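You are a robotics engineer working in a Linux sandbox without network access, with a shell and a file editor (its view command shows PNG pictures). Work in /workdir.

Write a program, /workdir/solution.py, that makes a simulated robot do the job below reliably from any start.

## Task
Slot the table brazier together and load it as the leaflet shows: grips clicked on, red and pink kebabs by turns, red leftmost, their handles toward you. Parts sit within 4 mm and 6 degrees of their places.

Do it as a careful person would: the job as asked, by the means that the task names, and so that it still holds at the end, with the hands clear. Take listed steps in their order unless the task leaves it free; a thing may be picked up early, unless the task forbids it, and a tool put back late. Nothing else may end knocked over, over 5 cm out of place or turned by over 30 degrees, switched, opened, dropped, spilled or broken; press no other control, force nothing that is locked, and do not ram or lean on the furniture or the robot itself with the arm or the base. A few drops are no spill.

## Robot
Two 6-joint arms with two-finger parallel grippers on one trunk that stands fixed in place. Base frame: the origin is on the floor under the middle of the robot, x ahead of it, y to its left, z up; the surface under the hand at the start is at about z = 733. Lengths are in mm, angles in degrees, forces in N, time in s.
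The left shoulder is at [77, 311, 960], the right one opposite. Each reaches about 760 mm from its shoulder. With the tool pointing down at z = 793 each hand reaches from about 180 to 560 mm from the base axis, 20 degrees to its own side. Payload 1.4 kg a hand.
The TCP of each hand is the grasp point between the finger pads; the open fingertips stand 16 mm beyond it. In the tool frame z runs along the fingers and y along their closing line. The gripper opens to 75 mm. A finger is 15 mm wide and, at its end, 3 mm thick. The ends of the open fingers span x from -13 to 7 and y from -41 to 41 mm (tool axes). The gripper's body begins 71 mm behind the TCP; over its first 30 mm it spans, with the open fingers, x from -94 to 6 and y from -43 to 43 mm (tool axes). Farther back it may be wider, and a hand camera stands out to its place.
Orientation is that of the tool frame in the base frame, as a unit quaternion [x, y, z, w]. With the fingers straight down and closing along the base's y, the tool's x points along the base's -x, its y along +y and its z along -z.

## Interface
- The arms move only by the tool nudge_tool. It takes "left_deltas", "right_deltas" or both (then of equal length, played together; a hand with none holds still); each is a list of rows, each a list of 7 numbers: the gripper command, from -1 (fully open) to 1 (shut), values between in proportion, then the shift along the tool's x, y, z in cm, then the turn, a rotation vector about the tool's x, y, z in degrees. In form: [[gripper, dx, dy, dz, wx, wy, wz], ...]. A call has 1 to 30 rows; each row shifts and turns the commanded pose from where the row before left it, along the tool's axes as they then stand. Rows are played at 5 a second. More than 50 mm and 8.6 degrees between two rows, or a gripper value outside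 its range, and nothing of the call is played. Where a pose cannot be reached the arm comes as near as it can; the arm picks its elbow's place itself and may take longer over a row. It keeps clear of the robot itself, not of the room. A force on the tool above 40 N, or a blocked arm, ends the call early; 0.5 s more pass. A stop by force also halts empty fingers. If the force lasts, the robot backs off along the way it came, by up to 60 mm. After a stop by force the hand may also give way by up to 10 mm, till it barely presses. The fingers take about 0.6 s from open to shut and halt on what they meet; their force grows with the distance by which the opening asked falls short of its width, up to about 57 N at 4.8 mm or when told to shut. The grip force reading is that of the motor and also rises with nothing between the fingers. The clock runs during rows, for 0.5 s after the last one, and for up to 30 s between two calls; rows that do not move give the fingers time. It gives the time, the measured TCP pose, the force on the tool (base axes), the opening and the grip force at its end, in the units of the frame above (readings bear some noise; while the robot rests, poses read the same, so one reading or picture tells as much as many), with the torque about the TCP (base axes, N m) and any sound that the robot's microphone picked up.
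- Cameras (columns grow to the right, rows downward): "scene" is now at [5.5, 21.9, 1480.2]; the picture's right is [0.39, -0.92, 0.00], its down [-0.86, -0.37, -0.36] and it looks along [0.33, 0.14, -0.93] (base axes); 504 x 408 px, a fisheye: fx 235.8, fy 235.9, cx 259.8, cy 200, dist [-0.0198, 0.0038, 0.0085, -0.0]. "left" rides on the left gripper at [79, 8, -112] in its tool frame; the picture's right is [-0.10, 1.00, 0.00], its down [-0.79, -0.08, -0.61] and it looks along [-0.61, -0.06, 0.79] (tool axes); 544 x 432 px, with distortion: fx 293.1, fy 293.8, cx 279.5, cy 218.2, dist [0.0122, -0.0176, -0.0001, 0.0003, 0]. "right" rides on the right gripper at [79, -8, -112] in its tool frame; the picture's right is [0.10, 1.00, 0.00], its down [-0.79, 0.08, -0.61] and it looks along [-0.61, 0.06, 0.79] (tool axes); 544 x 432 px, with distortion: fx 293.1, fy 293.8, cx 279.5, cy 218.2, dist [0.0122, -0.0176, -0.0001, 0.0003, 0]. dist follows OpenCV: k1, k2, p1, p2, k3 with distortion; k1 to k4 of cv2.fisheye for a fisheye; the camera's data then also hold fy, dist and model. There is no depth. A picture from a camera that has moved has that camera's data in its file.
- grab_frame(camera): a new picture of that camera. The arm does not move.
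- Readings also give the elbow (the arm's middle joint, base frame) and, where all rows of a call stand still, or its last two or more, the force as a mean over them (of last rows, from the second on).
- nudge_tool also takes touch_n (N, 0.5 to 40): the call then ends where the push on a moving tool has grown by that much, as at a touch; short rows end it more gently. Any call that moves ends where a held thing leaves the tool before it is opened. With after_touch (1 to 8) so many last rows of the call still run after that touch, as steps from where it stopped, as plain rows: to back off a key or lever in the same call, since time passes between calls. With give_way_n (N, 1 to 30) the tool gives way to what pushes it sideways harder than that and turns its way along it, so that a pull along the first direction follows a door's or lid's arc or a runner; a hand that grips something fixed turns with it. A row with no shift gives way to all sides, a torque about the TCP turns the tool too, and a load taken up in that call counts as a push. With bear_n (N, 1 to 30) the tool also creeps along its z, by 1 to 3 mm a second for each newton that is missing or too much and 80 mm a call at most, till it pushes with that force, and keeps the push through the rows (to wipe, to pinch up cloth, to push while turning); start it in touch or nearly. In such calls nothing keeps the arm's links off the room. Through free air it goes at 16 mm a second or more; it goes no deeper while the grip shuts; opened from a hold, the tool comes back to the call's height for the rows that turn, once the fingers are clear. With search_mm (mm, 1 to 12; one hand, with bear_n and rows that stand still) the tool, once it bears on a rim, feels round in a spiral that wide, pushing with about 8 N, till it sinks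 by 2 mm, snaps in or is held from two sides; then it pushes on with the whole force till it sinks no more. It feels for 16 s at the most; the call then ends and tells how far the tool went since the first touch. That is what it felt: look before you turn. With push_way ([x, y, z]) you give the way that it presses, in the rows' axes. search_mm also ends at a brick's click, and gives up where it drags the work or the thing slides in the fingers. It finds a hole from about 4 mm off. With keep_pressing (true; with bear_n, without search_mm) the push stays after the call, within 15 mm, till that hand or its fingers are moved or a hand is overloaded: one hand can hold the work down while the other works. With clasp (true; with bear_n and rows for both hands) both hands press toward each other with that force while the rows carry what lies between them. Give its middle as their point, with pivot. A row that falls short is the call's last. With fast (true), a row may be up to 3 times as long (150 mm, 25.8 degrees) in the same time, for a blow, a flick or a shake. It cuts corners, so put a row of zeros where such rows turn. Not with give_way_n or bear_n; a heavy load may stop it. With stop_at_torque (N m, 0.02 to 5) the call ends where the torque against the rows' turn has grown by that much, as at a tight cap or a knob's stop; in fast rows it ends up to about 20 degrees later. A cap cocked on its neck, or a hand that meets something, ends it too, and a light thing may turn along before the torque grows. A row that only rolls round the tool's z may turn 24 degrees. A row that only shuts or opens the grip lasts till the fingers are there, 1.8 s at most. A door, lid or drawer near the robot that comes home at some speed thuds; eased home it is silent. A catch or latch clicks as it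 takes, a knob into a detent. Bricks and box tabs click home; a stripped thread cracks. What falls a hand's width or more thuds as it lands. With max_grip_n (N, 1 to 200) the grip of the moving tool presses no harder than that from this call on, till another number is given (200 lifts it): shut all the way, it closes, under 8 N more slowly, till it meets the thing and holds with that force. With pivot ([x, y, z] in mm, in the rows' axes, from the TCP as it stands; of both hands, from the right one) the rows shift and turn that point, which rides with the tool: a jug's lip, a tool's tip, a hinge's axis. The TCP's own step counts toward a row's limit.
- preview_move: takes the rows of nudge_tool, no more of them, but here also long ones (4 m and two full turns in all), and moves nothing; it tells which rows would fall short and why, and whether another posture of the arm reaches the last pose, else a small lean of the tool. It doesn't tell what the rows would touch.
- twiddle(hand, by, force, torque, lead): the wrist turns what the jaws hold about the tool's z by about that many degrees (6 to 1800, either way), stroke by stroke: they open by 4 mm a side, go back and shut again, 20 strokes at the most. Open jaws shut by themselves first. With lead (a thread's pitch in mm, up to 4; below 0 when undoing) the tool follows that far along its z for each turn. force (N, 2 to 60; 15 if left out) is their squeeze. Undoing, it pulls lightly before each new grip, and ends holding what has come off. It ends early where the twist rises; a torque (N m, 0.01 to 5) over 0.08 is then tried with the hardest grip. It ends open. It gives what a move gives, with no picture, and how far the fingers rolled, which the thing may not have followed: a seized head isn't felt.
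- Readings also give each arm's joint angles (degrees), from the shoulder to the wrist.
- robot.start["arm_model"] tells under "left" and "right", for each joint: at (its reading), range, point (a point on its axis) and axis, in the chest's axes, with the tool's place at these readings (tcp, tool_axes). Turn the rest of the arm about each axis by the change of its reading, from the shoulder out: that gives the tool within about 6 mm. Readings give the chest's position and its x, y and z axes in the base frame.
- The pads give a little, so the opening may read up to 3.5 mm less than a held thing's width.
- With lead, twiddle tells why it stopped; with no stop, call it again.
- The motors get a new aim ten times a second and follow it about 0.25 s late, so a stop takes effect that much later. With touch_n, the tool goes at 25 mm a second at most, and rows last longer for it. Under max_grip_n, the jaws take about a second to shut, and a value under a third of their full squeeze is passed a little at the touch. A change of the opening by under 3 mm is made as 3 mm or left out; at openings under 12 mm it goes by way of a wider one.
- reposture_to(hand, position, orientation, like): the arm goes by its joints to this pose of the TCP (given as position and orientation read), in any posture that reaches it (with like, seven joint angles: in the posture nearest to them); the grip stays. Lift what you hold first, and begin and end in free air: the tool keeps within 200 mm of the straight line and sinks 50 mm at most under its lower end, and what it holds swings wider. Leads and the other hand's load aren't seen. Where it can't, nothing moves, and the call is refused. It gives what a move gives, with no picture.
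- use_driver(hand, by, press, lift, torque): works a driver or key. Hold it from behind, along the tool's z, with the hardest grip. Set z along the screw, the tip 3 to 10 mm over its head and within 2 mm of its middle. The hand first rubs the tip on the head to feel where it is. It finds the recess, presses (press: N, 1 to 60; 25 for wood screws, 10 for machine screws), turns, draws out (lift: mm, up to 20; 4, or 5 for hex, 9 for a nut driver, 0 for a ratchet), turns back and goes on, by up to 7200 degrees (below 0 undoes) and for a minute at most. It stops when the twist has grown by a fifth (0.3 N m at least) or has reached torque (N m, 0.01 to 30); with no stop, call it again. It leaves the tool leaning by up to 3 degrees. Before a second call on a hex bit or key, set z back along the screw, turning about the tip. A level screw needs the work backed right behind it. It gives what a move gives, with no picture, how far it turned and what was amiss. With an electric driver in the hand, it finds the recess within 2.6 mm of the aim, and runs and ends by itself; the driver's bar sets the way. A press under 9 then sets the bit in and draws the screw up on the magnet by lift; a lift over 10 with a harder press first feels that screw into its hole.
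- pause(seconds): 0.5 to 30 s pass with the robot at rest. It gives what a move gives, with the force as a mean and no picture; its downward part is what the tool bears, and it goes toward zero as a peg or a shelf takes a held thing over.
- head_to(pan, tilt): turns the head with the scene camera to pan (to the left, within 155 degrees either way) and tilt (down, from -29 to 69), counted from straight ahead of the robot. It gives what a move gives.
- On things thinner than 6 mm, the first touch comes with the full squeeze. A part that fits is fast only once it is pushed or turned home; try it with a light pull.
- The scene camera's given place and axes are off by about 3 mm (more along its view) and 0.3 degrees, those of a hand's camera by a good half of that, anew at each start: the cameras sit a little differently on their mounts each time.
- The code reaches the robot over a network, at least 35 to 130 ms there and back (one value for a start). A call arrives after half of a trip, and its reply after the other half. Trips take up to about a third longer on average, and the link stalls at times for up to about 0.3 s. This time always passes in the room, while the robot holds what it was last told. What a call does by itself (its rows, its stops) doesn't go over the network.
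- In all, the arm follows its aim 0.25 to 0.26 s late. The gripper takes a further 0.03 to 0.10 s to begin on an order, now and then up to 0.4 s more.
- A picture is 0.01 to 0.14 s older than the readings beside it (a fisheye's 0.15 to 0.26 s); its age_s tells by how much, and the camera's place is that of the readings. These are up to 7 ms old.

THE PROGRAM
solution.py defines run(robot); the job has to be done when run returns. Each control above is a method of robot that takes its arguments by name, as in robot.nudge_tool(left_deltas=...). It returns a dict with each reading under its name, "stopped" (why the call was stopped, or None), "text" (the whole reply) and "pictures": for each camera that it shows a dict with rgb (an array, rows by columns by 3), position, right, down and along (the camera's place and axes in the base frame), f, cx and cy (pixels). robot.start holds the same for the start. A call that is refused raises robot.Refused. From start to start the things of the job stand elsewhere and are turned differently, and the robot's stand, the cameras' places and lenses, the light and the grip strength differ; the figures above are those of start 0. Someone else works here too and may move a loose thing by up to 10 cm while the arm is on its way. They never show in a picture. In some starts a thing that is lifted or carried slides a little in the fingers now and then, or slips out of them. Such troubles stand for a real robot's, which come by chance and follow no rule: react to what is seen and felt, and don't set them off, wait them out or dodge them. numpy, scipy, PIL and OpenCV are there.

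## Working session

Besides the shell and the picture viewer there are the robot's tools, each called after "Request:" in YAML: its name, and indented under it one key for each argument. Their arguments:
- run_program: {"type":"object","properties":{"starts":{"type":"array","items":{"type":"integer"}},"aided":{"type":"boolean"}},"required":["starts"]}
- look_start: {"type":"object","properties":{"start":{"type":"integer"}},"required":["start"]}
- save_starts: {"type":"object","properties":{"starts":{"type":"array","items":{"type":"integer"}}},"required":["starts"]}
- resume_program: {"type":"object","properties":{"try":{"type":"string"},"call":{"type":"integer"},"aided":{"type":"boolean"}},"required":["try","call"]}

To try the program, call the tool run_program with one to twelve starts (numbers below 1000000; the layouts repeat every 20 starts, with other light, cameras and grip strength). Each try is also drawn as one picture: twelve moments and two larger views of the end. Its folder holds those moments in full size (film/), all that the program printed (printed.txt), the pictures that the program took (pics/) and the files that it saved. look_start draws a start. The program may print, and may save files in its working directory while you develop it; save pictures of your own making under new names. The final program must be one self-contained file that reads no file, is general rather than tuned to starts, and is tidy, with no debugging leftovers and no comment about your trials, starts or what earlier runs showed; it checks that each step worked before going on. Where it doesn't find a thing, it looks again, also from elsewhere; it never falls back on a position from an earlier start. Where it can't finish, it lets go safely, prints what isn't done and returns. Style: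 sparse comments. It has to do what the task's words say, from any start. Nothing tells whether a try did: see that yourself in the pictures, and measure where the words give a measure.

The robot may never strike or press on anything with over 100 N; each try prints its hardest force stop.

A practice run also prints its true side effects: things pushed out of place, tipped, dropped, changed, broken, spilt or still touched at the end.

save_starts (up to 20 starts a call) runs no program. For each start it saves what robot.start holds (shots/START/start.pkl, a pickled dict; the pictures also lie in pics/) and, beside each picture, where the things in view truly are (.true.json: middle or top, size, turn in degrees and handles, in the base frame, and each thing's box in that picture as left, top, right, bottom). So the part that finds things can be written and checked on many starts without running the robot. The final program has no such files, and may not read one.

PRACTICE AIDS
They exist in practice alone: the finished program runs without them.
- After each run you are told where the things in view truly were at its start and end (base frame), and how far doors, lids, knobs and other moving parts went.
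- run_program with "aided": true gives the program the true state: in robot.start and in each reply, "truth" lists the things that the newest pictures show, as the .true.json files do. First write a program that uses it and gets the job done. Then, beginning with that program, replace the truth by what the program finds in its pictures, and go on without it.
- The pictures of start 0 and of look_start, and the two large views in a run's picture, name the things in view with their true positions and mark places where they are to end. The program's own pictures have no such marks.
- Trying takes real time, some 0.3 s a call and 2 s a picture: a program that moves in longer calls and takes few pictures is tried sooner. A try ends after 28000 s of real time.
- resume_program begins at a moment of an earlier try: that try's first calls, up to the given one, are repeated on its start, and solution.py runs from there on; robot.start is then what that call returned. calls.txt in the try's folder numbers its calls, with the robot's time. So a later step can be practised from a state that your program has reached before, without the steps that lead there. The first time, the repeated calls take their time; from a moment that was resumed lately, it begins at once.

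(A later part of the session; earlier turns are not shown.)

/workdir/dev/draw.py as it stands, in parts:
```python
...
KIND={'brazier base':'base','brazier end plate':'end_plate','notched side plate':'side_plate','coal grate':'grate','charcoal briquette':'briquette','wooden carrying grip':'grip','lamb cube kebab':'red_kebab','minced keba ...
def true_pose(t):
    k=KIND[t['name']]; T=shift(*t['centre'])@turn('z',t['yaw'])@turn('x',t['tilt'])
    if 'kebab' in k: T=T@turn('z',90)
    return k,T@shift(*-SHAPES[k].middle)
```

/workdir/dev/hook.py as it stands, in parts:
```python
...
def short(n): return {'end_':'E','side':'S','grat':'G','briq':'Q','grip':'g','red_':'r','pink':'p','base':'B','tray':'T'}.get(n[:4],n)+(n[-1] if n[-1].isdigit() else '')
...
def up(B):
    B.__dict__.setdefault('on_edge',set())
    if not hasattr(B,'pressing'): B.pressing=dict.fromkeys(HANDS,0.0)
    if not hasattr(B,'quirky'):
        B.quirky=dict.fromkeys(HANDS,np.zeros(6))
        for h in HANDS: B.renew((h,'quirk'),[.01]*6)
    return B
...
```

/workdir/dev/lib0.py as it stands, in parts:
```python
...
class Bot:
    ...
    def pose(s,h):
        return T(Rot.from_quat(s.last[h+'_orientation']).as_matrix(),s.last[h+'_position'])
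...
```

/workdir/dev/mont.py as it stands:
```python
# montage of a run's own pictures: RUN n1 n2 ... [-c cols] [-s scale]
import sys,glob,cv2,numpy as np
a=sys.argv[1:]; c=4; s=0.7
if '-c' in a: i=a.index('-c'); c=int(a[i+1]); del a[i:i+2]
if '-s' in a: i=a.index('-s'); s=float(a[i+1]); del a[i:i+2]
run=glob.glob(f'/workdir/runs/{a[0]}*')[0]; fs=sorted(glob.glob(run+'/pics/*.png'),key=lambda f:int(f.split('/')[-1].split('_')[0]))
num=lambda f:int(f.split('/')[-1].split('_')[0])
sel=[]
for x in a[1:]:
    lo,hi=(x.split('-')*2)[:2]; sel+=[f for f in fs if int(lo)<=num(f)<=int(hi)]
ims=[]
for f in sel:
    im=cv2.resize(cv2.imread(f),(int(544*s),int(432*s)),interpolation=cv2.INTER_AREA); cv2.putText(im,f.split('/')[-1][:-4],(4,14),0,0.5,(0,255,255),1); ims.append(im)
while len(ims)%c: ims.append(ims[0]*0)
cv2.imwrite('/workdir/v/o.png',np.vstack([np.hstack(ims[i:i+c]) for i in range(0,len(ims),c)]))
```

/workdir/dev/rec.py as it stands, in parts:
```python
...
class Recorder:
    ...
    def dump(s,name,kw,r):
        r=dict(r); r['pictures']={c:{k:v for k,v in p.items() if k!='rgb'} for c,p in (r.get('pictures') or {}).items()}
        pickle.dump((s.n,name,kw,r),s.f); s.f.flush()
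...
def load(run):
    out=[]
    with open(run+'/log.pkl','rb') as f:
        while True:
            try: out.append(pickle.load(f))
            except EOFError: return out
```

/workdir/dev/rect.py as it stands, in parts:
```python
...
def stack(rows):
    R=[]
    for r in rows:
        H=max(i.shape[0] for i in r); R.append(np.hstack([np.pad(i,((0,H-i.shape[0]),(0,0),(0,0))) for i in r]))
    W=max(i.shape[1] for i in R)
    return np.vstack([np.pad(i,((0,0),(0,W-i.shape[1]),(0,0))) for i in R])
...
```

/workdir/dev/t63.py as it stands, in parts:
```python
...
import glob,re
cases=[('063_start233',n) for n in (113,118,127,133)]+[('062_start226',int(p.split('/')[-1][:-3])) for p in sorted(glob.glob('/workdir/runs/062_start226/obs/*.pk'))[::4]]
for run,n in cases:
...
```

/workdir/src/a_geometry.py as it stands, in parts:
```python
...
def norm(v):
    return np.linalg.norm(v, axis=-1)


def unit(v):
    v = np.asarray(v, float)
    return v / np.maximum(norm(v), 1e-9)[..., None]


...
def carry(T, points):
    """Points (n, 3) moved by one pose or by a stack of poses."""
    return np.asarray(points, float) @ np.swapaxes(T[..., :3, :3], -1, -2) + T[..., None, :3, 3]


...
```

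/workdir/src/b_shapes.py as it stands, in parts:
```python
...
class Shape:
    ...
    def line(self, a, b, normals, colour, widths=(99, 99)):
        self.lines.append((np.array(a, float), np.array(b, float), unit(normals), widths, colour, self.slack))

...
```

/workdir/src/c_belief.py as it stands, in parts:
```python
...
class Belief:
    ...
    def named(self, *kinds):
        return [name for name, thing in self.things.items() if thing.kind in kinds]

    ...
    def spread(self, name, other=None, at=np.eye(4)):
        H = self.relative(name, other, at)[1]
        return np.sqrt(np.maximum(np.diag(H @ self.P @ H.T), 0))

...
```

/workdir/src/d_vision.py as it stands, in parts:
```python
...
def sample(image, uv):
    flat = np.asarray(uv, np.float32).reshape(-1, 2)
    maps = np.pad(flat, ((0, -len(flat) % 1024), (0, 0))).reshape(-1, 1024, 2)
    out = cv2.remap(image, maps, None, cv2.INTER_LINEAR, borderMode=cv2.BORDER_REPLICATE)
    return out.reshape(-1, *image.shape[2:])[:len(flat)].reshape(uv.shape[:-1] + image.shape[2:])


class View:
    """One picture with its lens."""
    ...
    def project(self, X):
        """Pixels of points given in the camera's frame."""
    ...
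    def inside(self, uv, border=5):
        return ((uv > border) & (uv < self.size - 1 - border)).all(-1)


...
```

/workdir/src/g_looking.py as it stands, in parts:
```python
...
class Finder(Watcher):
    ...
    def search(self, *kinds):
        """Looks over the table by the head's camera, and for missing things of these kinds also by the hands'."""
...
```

View /workdir/v/o.png

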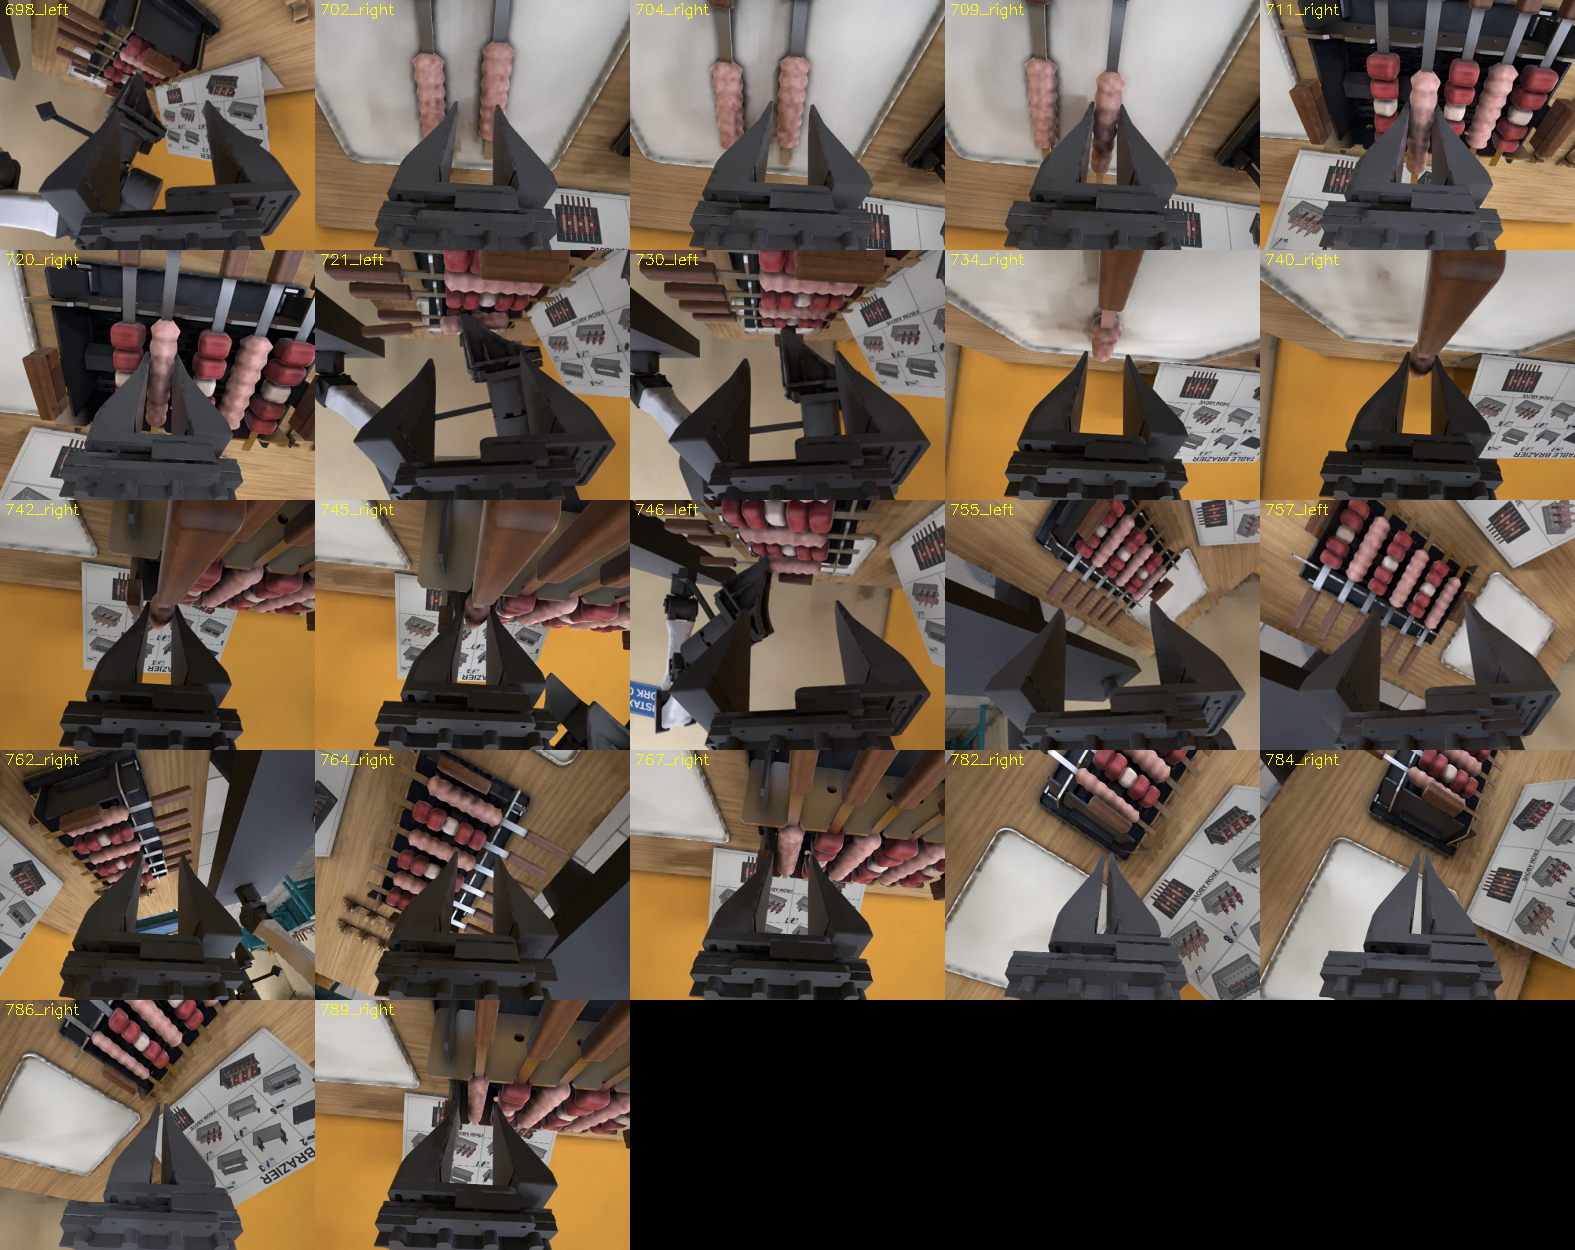

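```bash
cd /workdir/dev; cat rec.py; cat draw.py | head -60; ls -d ../runs/0[5-6]*/dev.log | wc -l
```

```text
import pickle,copy,os,time
class Recorder:
    "wraps the robot; logs calls and replies"
    def __init__(s,robot):
        s.r=robot; s.start=robot.start; s.Refused=robot.Refused; s.n=0; s.npic=0; s.f=open('log.pkl','ab'); s.truth=robot.start.get('truth')
        s.dump('start',{},robot.start)
    def dump(s,name,kw,r):
        r=dict(r); r['pictures']={c:{k:v for k,v in p.items() if k!='rgb'} for c,p in (r.get('pictures') or {}).items()}
        pickle.dump((s.n,name,kw,r),s.f); s.f.flush()
    def __getattr__(s,name):
        f=getattr(s.r,name)
        def g(**kw):
            s.n+=1; r=f(**kw); s.dump(name,kw,r)
            if r.get('truth') is not None: s.truth=r['truth']
            return r
        return g
def load(run):
    out=[]
    with open(run+'/log.pkl','rb') as f:
        while True:
            try: out.append(pickle.load(f))
            except EOFError: return out
import sys; sys.path.insert(0,'/workdir/src')
from d_vision import *
def overlay(belief,view,names=None,scale=2,gamma=.7,text='',crop=None):
    names=names or list(belief.things)+([view.camera] if view.camera in HANDS else [])
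    im=cv2.resize(view.rgb[:,:,::-1],None,fx=scale,fy=scale,interpolation=cv2.INTER_CUBIC)
    im=(255*(np.clip(im,0,255)/255.)**gamma).astype('u1')
    E=visible_edges(belief,view,names)
    if E is not None:
        for p,c in zip(E.uv,E.contrast):
            cv2.circle(im,tuple(np.round(((p+.5)*scale-.5)*16).astype(int)),int(12+3*scale),(0,255,0) if norm(c) else (255,255,0),-1,cv2.LINE_AA,4)
    if view.camera in HANDS: im=np.ascontiguousarray(im[::-1,::-1])
    if crop is not None: im=np.ascontiguousarray(im[int(crop[1]*scale):int(crop[3]*scale),int(crop[0]*scale):int(crop[2]*scale)])
    for i,t in enumerate(text.split('\n')): cv2.putText(im,t,(5,16+16*i),0,.5,(0,0,0),3); cv2.putText(im,t,(5,16+16*i),0,.5,(0,255,255),1)
    return im
def sheet(ims,cols,out):
    H=max(i.shape[0] for i in ims);W=max(i.shape[1] for i in ims)
    ims=[np.pad(i,((0,H-i.shape[0]),(0,W-i.shape[1]),(0,0))) for i in ims]
    while len(ims)%cols: ims.append(np.zeros_like(ims[0]))
    cv2.imwrite(out,np.vstack([np.hstack(ims[i:i+cols]) for i in range(0,len(ims),cols)]))
def tool_of(d,h):
    T=shift(*d[h+'_position']); T[:3,:3]=Rotation.from_quat(d[h+'_orientation']).as_matrix(); return T
def feed(B,d):
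    for h in HANDS: B.read(h,tool_of(d,h),d[h+'_grip_width'])
def mounts(B,d):
    for c,p in d['pictures'].items():
        C=frame(p['right'],p['down'],p['along'],p['position']); U,_,V=np.linalg.svd(C[:3,:3]); C[:3,:3]=U@V
        if c in HANDS:
            C=inv(tool_of(d,c))@C; C[:3,3]=CAMERA_PLACE[c]
        B.mounts[c]=C
KIND={'brazier base':'base','brazier end plate':'end_plate','notched side plate':'side_plate','coal grate':'grate','charcoal briquette':'briquette','wooden carrying grip':'grip','lamb cube kebab':'red_kebab','minced kebab':'pink_kebab'}
def true_pose(t):
    k=KIND[t['name']]; T=shift(*t['centre'])@turn('z',t['yaw'])@turn('x',t['tilt'])
    if 'kebab' in k: T=T@turn('z',90)
    return k,T@shift(*-SHAPES[k].middle)
60
```

```bash
cd /workdir; cat src/c_belief.py; sed -n 1,75p src/b_shapes.py
```

```text
from b_shapes import *  # DEV


# ---------------------------------------------------------------- belief

CAMERA_PLACE = {"left": (79, 7.7, -112), "right": (79, -7.7, -112)}
ARM_ERRORS = dict(zero=[0.7, 0.7, 0.7, 2.4, 2.4, 3.6], sag=[0.04, 0.08, 0.3, 0.6], stand=[15, 15, 12, 0.5, 1.1, 0.01],
                  play=[0.08, 0.08, 0.08, 0.1, 0.1, 0.1], mount=[1.2, 1.2, 1.9, 0.2, 0.2, 0.2], quirk=[0.01] * 6)
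QUIRK_SIZE, QUIRK_WIDTH = np.array([0.9, 0.5, 0.5, 0.6, 0.6, 0.5]), np.array([22, 22, 22, 60, 60, 60])
SAG = np.array([0.05, 0.03, 0.55, 0.8])
MASS = dict(end_plate=(0.45, (0, 0, 47)), side_plate=(0.45, (0, 0, 37)), grate=(0.45, (0, 0, 3)),
            briquette=(0.07, (0, 0, 0)), red_kebab=(0.08, (-10, 0, 0)), pink_kebab=(0.08, (-10, 0, 0)))


class Belief:
    """Extended Kalman filter over the errors of arms and cameras and the poses of all things."""

    def __init__(self):
        self.x, self.P, self.blocks = np.zeros(0), np.zeros((0, 0)), {}
        self.things, self.joints, self.opening, self.mounts, self.on_edge = {}, {}, {}, {}, set()
        self.pressing, self.quirky = dict.fromkeys(HANDS, 0.0), dict.fromkeys(HANDS, np.zeros(6))
        self.fence, self.floor, self.front = np.array([-600.0, 800.0]), TABLE, 180.0
        for hand in HANDS:
            for part, sigma in ARM_ERRORS.items():
                self.renew((hand, part), sigma)
            usual = shift(400, 250 * SIDE[hand], 850) @ DOWN
            self.joints[hand] = backward(hand, usual)[0]
            self.constrain(hand, None, usual, [6, 6, 6, 99, 99, 99])
        self.renew(("scene", "mount"), [3, 3, 5, 0.35, 0.35, 0.35])

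    def renew(self, key, sigma):
        if key not in self.blocks:
            self.blocks[key] = slice(len(self.x), len(self.x) + len(sigma))
            self.x, self.P = np.pad(self.x, (0, len(sigma))), np.pad(self.P, (0, len(sigma)))
        b = self.blocks[key]
        self.x[b] = self.P[b] = self.P[:, b] = 0
        self.P[b, b] = np.diag(np.square(sigma))

    def value(self, *key):
        return self.x[self.blocks[key]]

    def fade(self, key, keep, sigma):
        b = self.blocks[key]
        self.x[b] *= keep
        self.P[b] *= keep[:, None]
        self.P[:, b] *= keep
        self.P[b, b] += np.diag(np.square(sigma))

    def read(self, hand, tool, opening):
        joints = backward(hand, tool)[0]
        moved = np.abs(joints - self.joints[hand])
        keep = np.exp(-moved / 20 - moved.sum() / 200)
        self.fade((hand, "play"), keep, np.sqrt(1 - keep ** 2) * ARM_ERRORS["play"])
        self.joints[hand], self.opening[hand] = joints, opening

    def quirk_share(self, hand, joints):
        return np.exp(-norm((joints - self.quirky[hand]) / QUIRK_WIDTH) ** 2)[..., None]

    def doubt_arm(self, hand, size):
        """Allows for an error of the arm that holds only near its present posture."""
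        self.fade((hand, "quirk"), self.quirk_share(hand, self.joints[hand]), size * QUIRK_SIZE)
        self.quirky[hand] = self.joints[hand]

    def held(self, hand):
        return [name for name, thing in self.things.items() if thing.parent == hand]

    def torques(self, hand, joints, links=True):
        """Torque on the joints from pressing down, from what the hand holds and perhaps from the arm itself, N m."""
        frames = chain(hand, joints)
        origin = [f[..., :3, 3] for f in frames]
        masses = [(1, 1.0, (origin[1] + origin[2]) / 2), (2, 1.2, (origin[2] + origin[3]) / 2),
                  (3, 0.6, origin[4]), (5, 0.7, carry(frames[6], [(-38, 0, -95)])[..., 0, :])] * links
        masses.append((5, -self.pressing[hand] / 9.81, carry(frames[6], [(0, 0, 10)])[..., 0, :]))
        for name in self.held(hand):
            thing = self.things[name]
            mass, point = MASS.get(thing.kind, (0, (0, 0, 0)))
            masses.append((5, mass, carry(frames[6] @ thing.local, [point])[..., 0, :]))
        out = np.zeros_like(joints)
        for k in range(1, 6):
            axis = frames[k][..., :3, "xyz".index(LINKS[k][0])]
            for link, mass, p in masses:
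                if link >= k:
                    lever = p - origin[k]
                    out[..., k] += 0.00981 * mass * (lever[..., 0] * axis[..., 1] - lever[..., 1] * axis[..., 0])
        return out

    def joint_error(self, hand, joints):
        torque = self.torques(hand, joints)[..., 1:5]
        error = self.quirk_share(hand, joints) * self.value(hand, "quirk")
        error += self.value(hand, "zero") + self.value(hand, "play")
        error[..., 1:5] += torque * (SAG + self.value(hand, "sag"))
        return error, torque

    def stand(self, hand):
        return shift(*shoulder(hand)) @ from_vector(self.value(hand, "stand")) @ shift(*-shoulder(hand))

    def true_tool(self, hand, joints):
        return self.stand(hand) @ forward(hand, joints + self.joint_error(hand, joints)[0])

    def solve(self, hand, T):
        """Motor angles that put the tool truly at T, and the degrees to spare."""
        true, stretch = backward(hand, inv(self.stand(hand)) @ T)
        joints = true - self.joint_error(hand, true)[0]
        joints = true - self.joint_error(hand, joints)[0]
        limit = np.minimum(joints - LIMITS[0], LIMITS[1] - joints).min(-1)
        return joints, np.minimum(limit, stretch / 2)

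    def locate(self, name):
        """Pose of a hand, camera or thing, and how it moves with the state."""
        G = np.zeros((6, len(self.x)))
        if name is None:
            return np.eye(4), G
        if name in HANDS:
            error, torque = self.joint_error(name, self.joints[name])
            frames = self.stand(name) @ np.array(chain(name, self.joints[name] + error))
            twists = np.column_stack([adjoint(f)[:, 3 + "xyz".index(link[0])] for f, link in zip(frames, LINKS)])
            G[:, self.blocks[name, "zero"]] = G[:, self.blocks[name, "play"]] = twists
            G[:, self.blocks[name, "quirk"]] = twists * self.quirk_share(name, self.joints[name])
            G[:, self.blocks[name, "sag"]] = twists[:, 1:5] * torque
            G[:, self.blocks[name, "stand"]] = adjoint(shift(*frames[0][:3, 3]))
            return frames[6], G
        if name in self.things:
            parent, local, key = self.things[name].parent, self.things[name].local, (name,)
        else:
            parent, local, key = name[0] if name[0] in HANDS else None, self.mounts[name[0]], name
        T, G = self.locate(parent)
        T = T @ local
        G[:, self.blocks[key]] += adjoint(T @ shift(*self.value(*key)[:3]))
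        return T @ from_vector(self.value(*key)), G

    def pose(self, name):
        return self.locate(name)[0]

    def shape(self, name):
        if name in HANDS:
            return hand_shape(name, round(4 * self.opening[name]) / 4)
        return (ON_EDGE if name in self.on_edge else SHAPES)[self.things[name].kind]

    def named(self, *kinds):
        return [name for name, thing in self.things.items() if thing.kind in kinds]

    def put(self, name, kind, T, sigma, parent=None):
        """Starts a thing afresh at T (given in the parent's frame), with deviations along its own axes."""
        self.things[name] = SimpleNamespace(kind=kind, parent=parent, local=np.array(T))
        self.renew((name,), sigma)

    def attach(self, name, parent):
        (T, G), (F, H), b = self.locate(name), self.locate(parent), self.blocks[name,]
        A = np.eye(len(self.x))
        A[b] = adjoint(inv(T)) @ (G - H)
        self.P = A @ self.P @ A.T
        self.x[b] = 0
        self.things[name].parent, self.things[name].local = parent, inv(F) @ T

    def loosen(self, name, sigma, axes=None):
        """Allows for a motion of the thing, along its own axes or along those of the pose `axes`."""
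        A = np.eye(6) if axes is None else adjoint(inv(self.pose(name)) @ axes)
        b = self.blocks[name,]
        self.P[b, b] += A @ np.diag(np.square(sigma)) @ A.T

    def relative(self, name, other, at=np.eye(4)):
        """Pose of `name` seen from `other`, and its Jacobian along the axes of `at` on `name`."""
        (T, G), (F, H) = self.locate(name), self.locate(other)
        return inv(F) @ T @ at, adjoint(inv(T @ at)) @ (G - H)

    def spread(self, name, other=None, at=np.eye(4)):
        H = self.relative(name, other, at)[1]
        return np.sqrt(np.maximum(np.diag(H @ self.P @ H.T), 0))

    def constrain(self, name, other, wanted, sigma, at=np.eye(4)):
        """Takes in that frame `at` on the thing stands at `wanted` on the other, within sigma."""
        T, H = self.relative(name, other, at)
        K = self.P @ H.T @ np.linalg.inv(H @ self.P @ H.T + np.diag(np.square(sigma)))
        self.x += K @ to_vector(inv(T) @ wanted)
        self.P -= K @ H @ self.P
        self.P = (self.P + self.P.T) / 2

    def solids(self, names, near=None, reach=0.0):
        """Face planes of the named things' solids, perhaps only of things near some points."""
        parts = []
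        for name in names:
            T, s = self.pose(name), self.shape(name)
            if near is None or norm(near - carry(T, [s.middle])).min() < s.radius + reach:
                parts.append((s.planes @ inv(T), s.counts, s.colours, np.full(len(s.counts), name)))
        if not parts:
            return None
        planes, counts, colours, owners = (np.concatenate(column) for column in zip(*parts))
        return SimpleNamespace(planes=planes, starts=np.cumsum(counts) - counts, counts=counts, colours=colours,
                               owners=owners)
from a_geometry import *  # DEV


# ---------------------------------------------------------------- shapes

# Log brightness, log red/green and log green/blue, relative to the table top.
WOOD, DARK, BROWN, RED, PINK, WHITE, ANY = range(7)
COLOURS = np.array([[0, 0, 0], [-0.8, -0.18, -0.33], [-0.4, 0.11, -0.04], [-0.45, 0.5, -0.3], [0.15, 0.05, -0.26],
                    [0.12, -0.18, -0.27], [0, 0, 0]])
UPRIGHT = turn("x", 90)
LENGTHWISE = frame((0, 1, 0), (0, 0, 1), (1, 0, 0))


class Shape:
    """Convex solids, for collisions and hiding, and the edges that a camera can see."""

    def __init__(self):
        self.solids, self.lines, self.slack = [], [], 0.35

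    def solid(self, points, colour):
        self.solids.append((np.asarray(points, float), colour))

    def block(self, xs, ys, zs, colour, edges=False):
        self.solid(list(itertools.product(xs, ys, zs)), colour)
        if edges:
            self.prism([(xs[0], ys[0]), (xs[1], ys[0]), (xs[1], ys[1]), (xs[0], ys[1])], zs, colour)

    def line(self, a, b, normals, colour, widths=(99, 99)):
        self.lines.append((np.array(a, float), np.array(b, float), unit(normals), widths, colour, self.slack))

    def prism(self, outline, span, colour, at=np.eye(4), solid=False, ends=(0, 1), face=99, creases=True):
        """Edges of an outline, drawn out along z of `at`. The material lies to the left of the outline."""
        a = np.array(outline, float)
        loops = [carry(at, np.c_[a, np.full(len(a), z)]) for z in span]
        step = np.roll(loops[0], -1, 0) - loops[0]
        axis, depth = at[:3, 2], span[1] - span[0]
        out = unit(np.cross(step, axis))
        for i in range(len(a)):
            for end in ends:
                self.line(loops[end][i], loops[end][i] + step[i], (out[i], axis * (2 * end - 1)), colour,
                          (depth, face))
            if depth > 6:
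                self.line(loops[0][i], loops[1][i], (out[i - 1], out[i]), colour,
                          norm(step[[i - 1, i]]) * creases)
        if solid:
            self.solid(np.vstack(loops), colour)

    def finish(self, spacing=12.0):
        self.hulls = [hull(points.tobytes(), spacing) for points, _ in self.solids]
        self.planes = np.vstack([planes for planes, _ in self.hulls])
        self.counts = np.array([len(planes) for planes, _ in self.hulls])
        self.colours = np.array([colour for _, colour in self.solids])
        self.skin = np.vstack([skin for _, skin in self.hulls])
        self.corners = np.vstack([points for points, _ in self.solids])
        self.middle = (self.corners.min(0) + self.corners.max(0)) / 2
        self.radius = norm(self.corners - self.middle).max()
        rows = []
        for k, (a, b, normals, widths, colour, slack) in enumerate(self.lines):
            length = norm(b - a)
            n = int(np.clip(length / 3, 1, 6 + length / 10))
            rows += [np.r_[a + (b - a) * (i + 0.75) / (n + 0.5), (b - a) / length, normals.ravel(), widths,
                           length / n, colour, k + slack / 10] for i in range(n)]
        self.samples = np.array(rows).reshape(-1, 17)
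        return self


@functools.lru_cache(maxsize=4000)
def hull(raw, spacing):
    """Face planes of a convex solid, and points spread over its edges and faces."""
    points = np.frombuffer(raw).reshape(-1, 3)
    convex = ConvexHull(points)
    planes = convex.equations[np.unique(convex.equations.round(3), axis=0, return_index=True)[1]]
    skin = [points]
    pairs = {tuple(sorted(pair)) for face in convex.simplices for pair in itertools.combinations(face, 2)}
    for i, j in sorted(pairs):
```

```bash
cd /workdir/dev; cat > t85.py <<'EOF'
# lengthwise error of kebab estimates against the truth
from hook import *
from rec import load
import glob,re,collections
rows=[]
for f in sorted(glob.glob('/workdir/runs/0*/dev.log')):
    run=os.path.dirname(f)
    if int(run.split('/')[-1][:3])<int(sys.argv[1]): continue
    try: L={n:r.get('truth') for n,name,kw,r in load(run)}
    except Exception: continue
    cur=None
    for l in open(f):
        m=re.search(r"choose \('(\w+)', '(\w+kebab\d)'\) (\w+) \[(.*?)\]",l)
        if m:
            v=np.array(m[4].split(),float); cur=dict(run=run[-12:],hand=m[1],name=m[2],x=v[0],rot=v[3:],obs=[]); rows.append(cur); continue
        if 'choose' in l or l.strip().startswith('check') or 'Traceback' in l: cur=None
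        if cur is None: continue
        w=l.split()
        if w and w[0]=='put': cur['spot']=w[4][0]
        m=re.match(r'  \[(\d+)\] (\w)',l)
        if m: last=(int(m[1]),m[2])
        if w and w[0] in('in','blind','mouth','placed'):
            n=last[0]
            try: c,p,b0,B,txt=pickle.load(open(f'{run}/obs/{n}.pk','rb'))
            except Exception: continue
            up(B); tr=L.get(n)
            if not tr or cur['name'] not in B.things: continue
            base=[true_pose(t)[1] for t in tr if t['name']=='brazier base']
            k=B.things[cur['name']].kind; T=B.pose(cur['name']); c=carry(T,[SHAPES[k].middle])[0]
            ts=[np.array(t['centre']) for t in tr if KIND.get(t['name'])==k]
            if not ts or not base: continue
            t=min(ts,key=lambda t:norm(t-c))
            e=(c-B.pose('base')[:3,3])-(t-base[0][:3,3])
            cur[w[0]]=(e@T[:3,0], B.spread(cur['name'],'base')[0], n)
pickle.dump(rows,open('/tmp/rows.pk','wb'))
G=collections.defaultdict(list)
for r in rows:
    if 'placed' in r and 'mouth' in r:
        Rm=Rotation.from_rotvec(r['rot'],degrees=True).as_matrix(); lean=np.degrees(np.arcsin(Rm[0,2])); side=np.sign(Rm[1,1])
        G[r['name'][:3],round(lean/8)*8,side].append((r['mouth'][0],r['placed'][0],r['mouth'][1],r.get('blind',(np.nan,))[0]))
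for k in sorted(G):
    a=np.array(G[k]); print(k,len(a),'blind %.1f+-%.1f'%(np.nanmean(a[:,3]),np.nanstd(a[:,3])),'mouth %.1f+-%.1f max %.1f'%(a[:,0].mean(),a[:,0].std(),np.abs(a[:,0]).max()),'placed %.1f+-%.1f'%(a[:,1].mean(),a[:,1].std()),'claimed %.1f'%a[:,2].mean())
EOF
python3 t85.py 52
```

```text
('pin', 0, np.float64(1.0)) 2 blind 0.7+-0.1 mouth 0.9+-0.1 max 1.0 placed 0.7+-0.1 claimed 0.3
('pin', 8, np.float64(1.0)) 6 blind 0.6+-0.7 mouth 0.7+-0.4 max 1.4 placed -0.1+-0.6 claimed 0.3
('pin', 16, np.float64(1.0)) 20 blind 1.1+-1.9 mouth 0.7+-0.8 max 2.8 placed 0.3+-0.7 claimed 0.6
('pin', 24, np.float64(1.0)) 23 blind 1.9+-2.8 mouth 1.0+-1.9 max 7.8 placed 0.6+-1.9 claimed 0.8
('pin', 32, np.float64(1.0)) 20 blind 1.0+-0.7 mouth 0.9+-1.0 max 3.0 placed 0.5+-0.7 claimed 0.5
('pin', 40, np.float64(1.0)) 17 blind 1.1+-1.3 mouth 0.8+-0.6 max 2.4 placed 0.4+-0.9 claimed 0.6
('pin', 48, np.float64(1.0)) 35 blind 2.1+-2.1 mouth 2.1+-1.9 max 5.9 placed 1.4+-1.3 claimed 0.8
('red', 0, np.float64(1.0)) 4 blind 0.2+-0.4 mouth 0.5+-0.4 max 0.9 placed 0.3+-1.0 claimed 0.3
('red', 8, np.float64(1.0)) 55 blind 0.3+-0.8 mouth 0.6+-0.6 max 3.1 placed 0.6+-0.7 claimed 0.4
('red', 16, np.float64(1.0)) 27 blind 0.2+-0.7 mouth 0.3+-0.6 max 1.4 placed 0.4+-0.7 claimed 0.5
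('red', 24, np.float64(1.0)) 23 blind 0.4+-0.9 mouth 0.4+-0.7 max 1.9 placed 0.5+-0.9 claimed 0.5
('red', 32, np.float64(1.0)) 6 blind 0.6+-0.9 mouth 0.3+-0.7 max 1.3 placed 0.4+-0.5 claimed 0.5
('red', 40, np.float64(1.0)) 4 blind 0.8+-1.8 mouth -0.2+-0.6 max 1.1 placed -0.0+-0.7 claimed 0.4
```

```bash
cd /workdir/dev; python3 mont.py 067_start318 641-702 -c 5 -s 0.58
```

```text
(no output)
```

View /workdir/v/o.png

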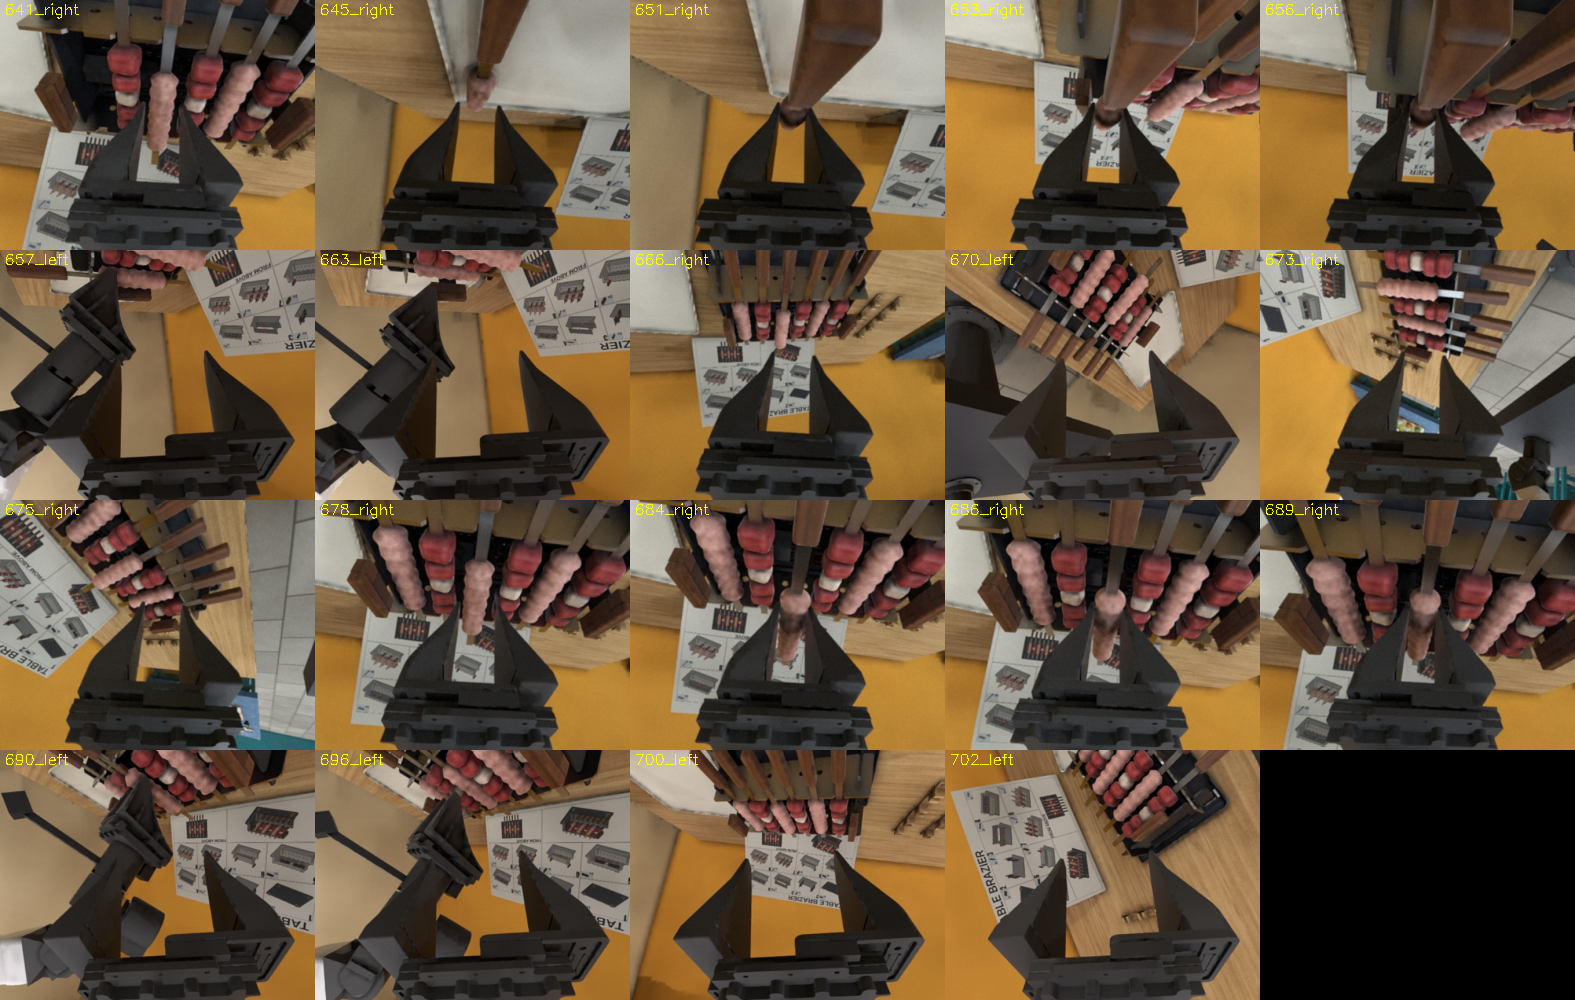

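```bash
cd /workdir/dev; cat > t86.py <<'EOF'
# rectified views of kebabs in their own frame, from pictures that look square at them
from hook import *
import glob
out={'pink_kebab':[], 'red_kebab':[]}
for run in sorted(glob.glob('/workdir/runs/068*'))+sorted(glob.glob('/workdir/runs/064*'))[:4]:
    for f in glob.glob(run+'/obs/*.pk'):
        n=int(os.path.basename(f)[:-3])
        if n<400 and n>45: continue
        c,p,b0,B,txt=pickle.load(open(f,'rb'))
        if c=='scene': continue
        up(B); v=View(c,p); C=B.pose(v.key)
        for name in B.named('pink_kebab','red_kebab'):
            if short(name) not in txt or B.things[name].parent in HANDS: continue
            T=B.pose(name); e=carry(inv(T),[C[:3,3]])[0]
            uv=v.project(carry(inv(C)@T,[(-165,0,0),(60,0,0)]))
            if v.inside(uv).all(): out[B.things[name].kind].append((norm(e)/ (abs(unit(e-(-30,0,0))[2]))**3,f,name))
ims=[]
for k in out:
    for s,f,name in sorted(out[k])[:5]:
        c,p,b0,B,txt=pickle.load(open(f,'rb')); up(B); v=View(c,p); M=inv(B.pose(v.key))@B.pose(name)
        S=5; xs=np.arange(-170,100,1/S); ys=np.arange(-19,19,1/S); X,Y=np.meshgrid(xs,ys)
        im=sample(v.rgb,v.project(carry(M,np.stack([X,Y,0*X],-1).reshape(-1,3))).reshape(*X.shape,2))
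        im=np.ascontiguousarray((255*(np.clip(im,0,255)/255)**.7).astype('u1')[...,::-1])
        for x in range(-170,100,10): cv2.line(im,((x+170)*S,0),((x+170)*S,14 if x%50==0 else 6),(0,255,255),1)
        for x in (-159.3,-96,-52,52,89.5): cv2.line(im,(int((x+170)*S),170),(int((x+170)*S),190),(0,255,0),1)
        cv2.putText(im,f[-22:]+str(carry(inv(M),[(0,0,0)])[0].round()),(5,30),0,.45,(0,255,255),1); ims.append(im)
cv2.imwrite('/workdir/v/o.png',np.vstack(ims[:4]+ims[5:9]))
EOF
python3 t86.py
```

```text
(no output)
```

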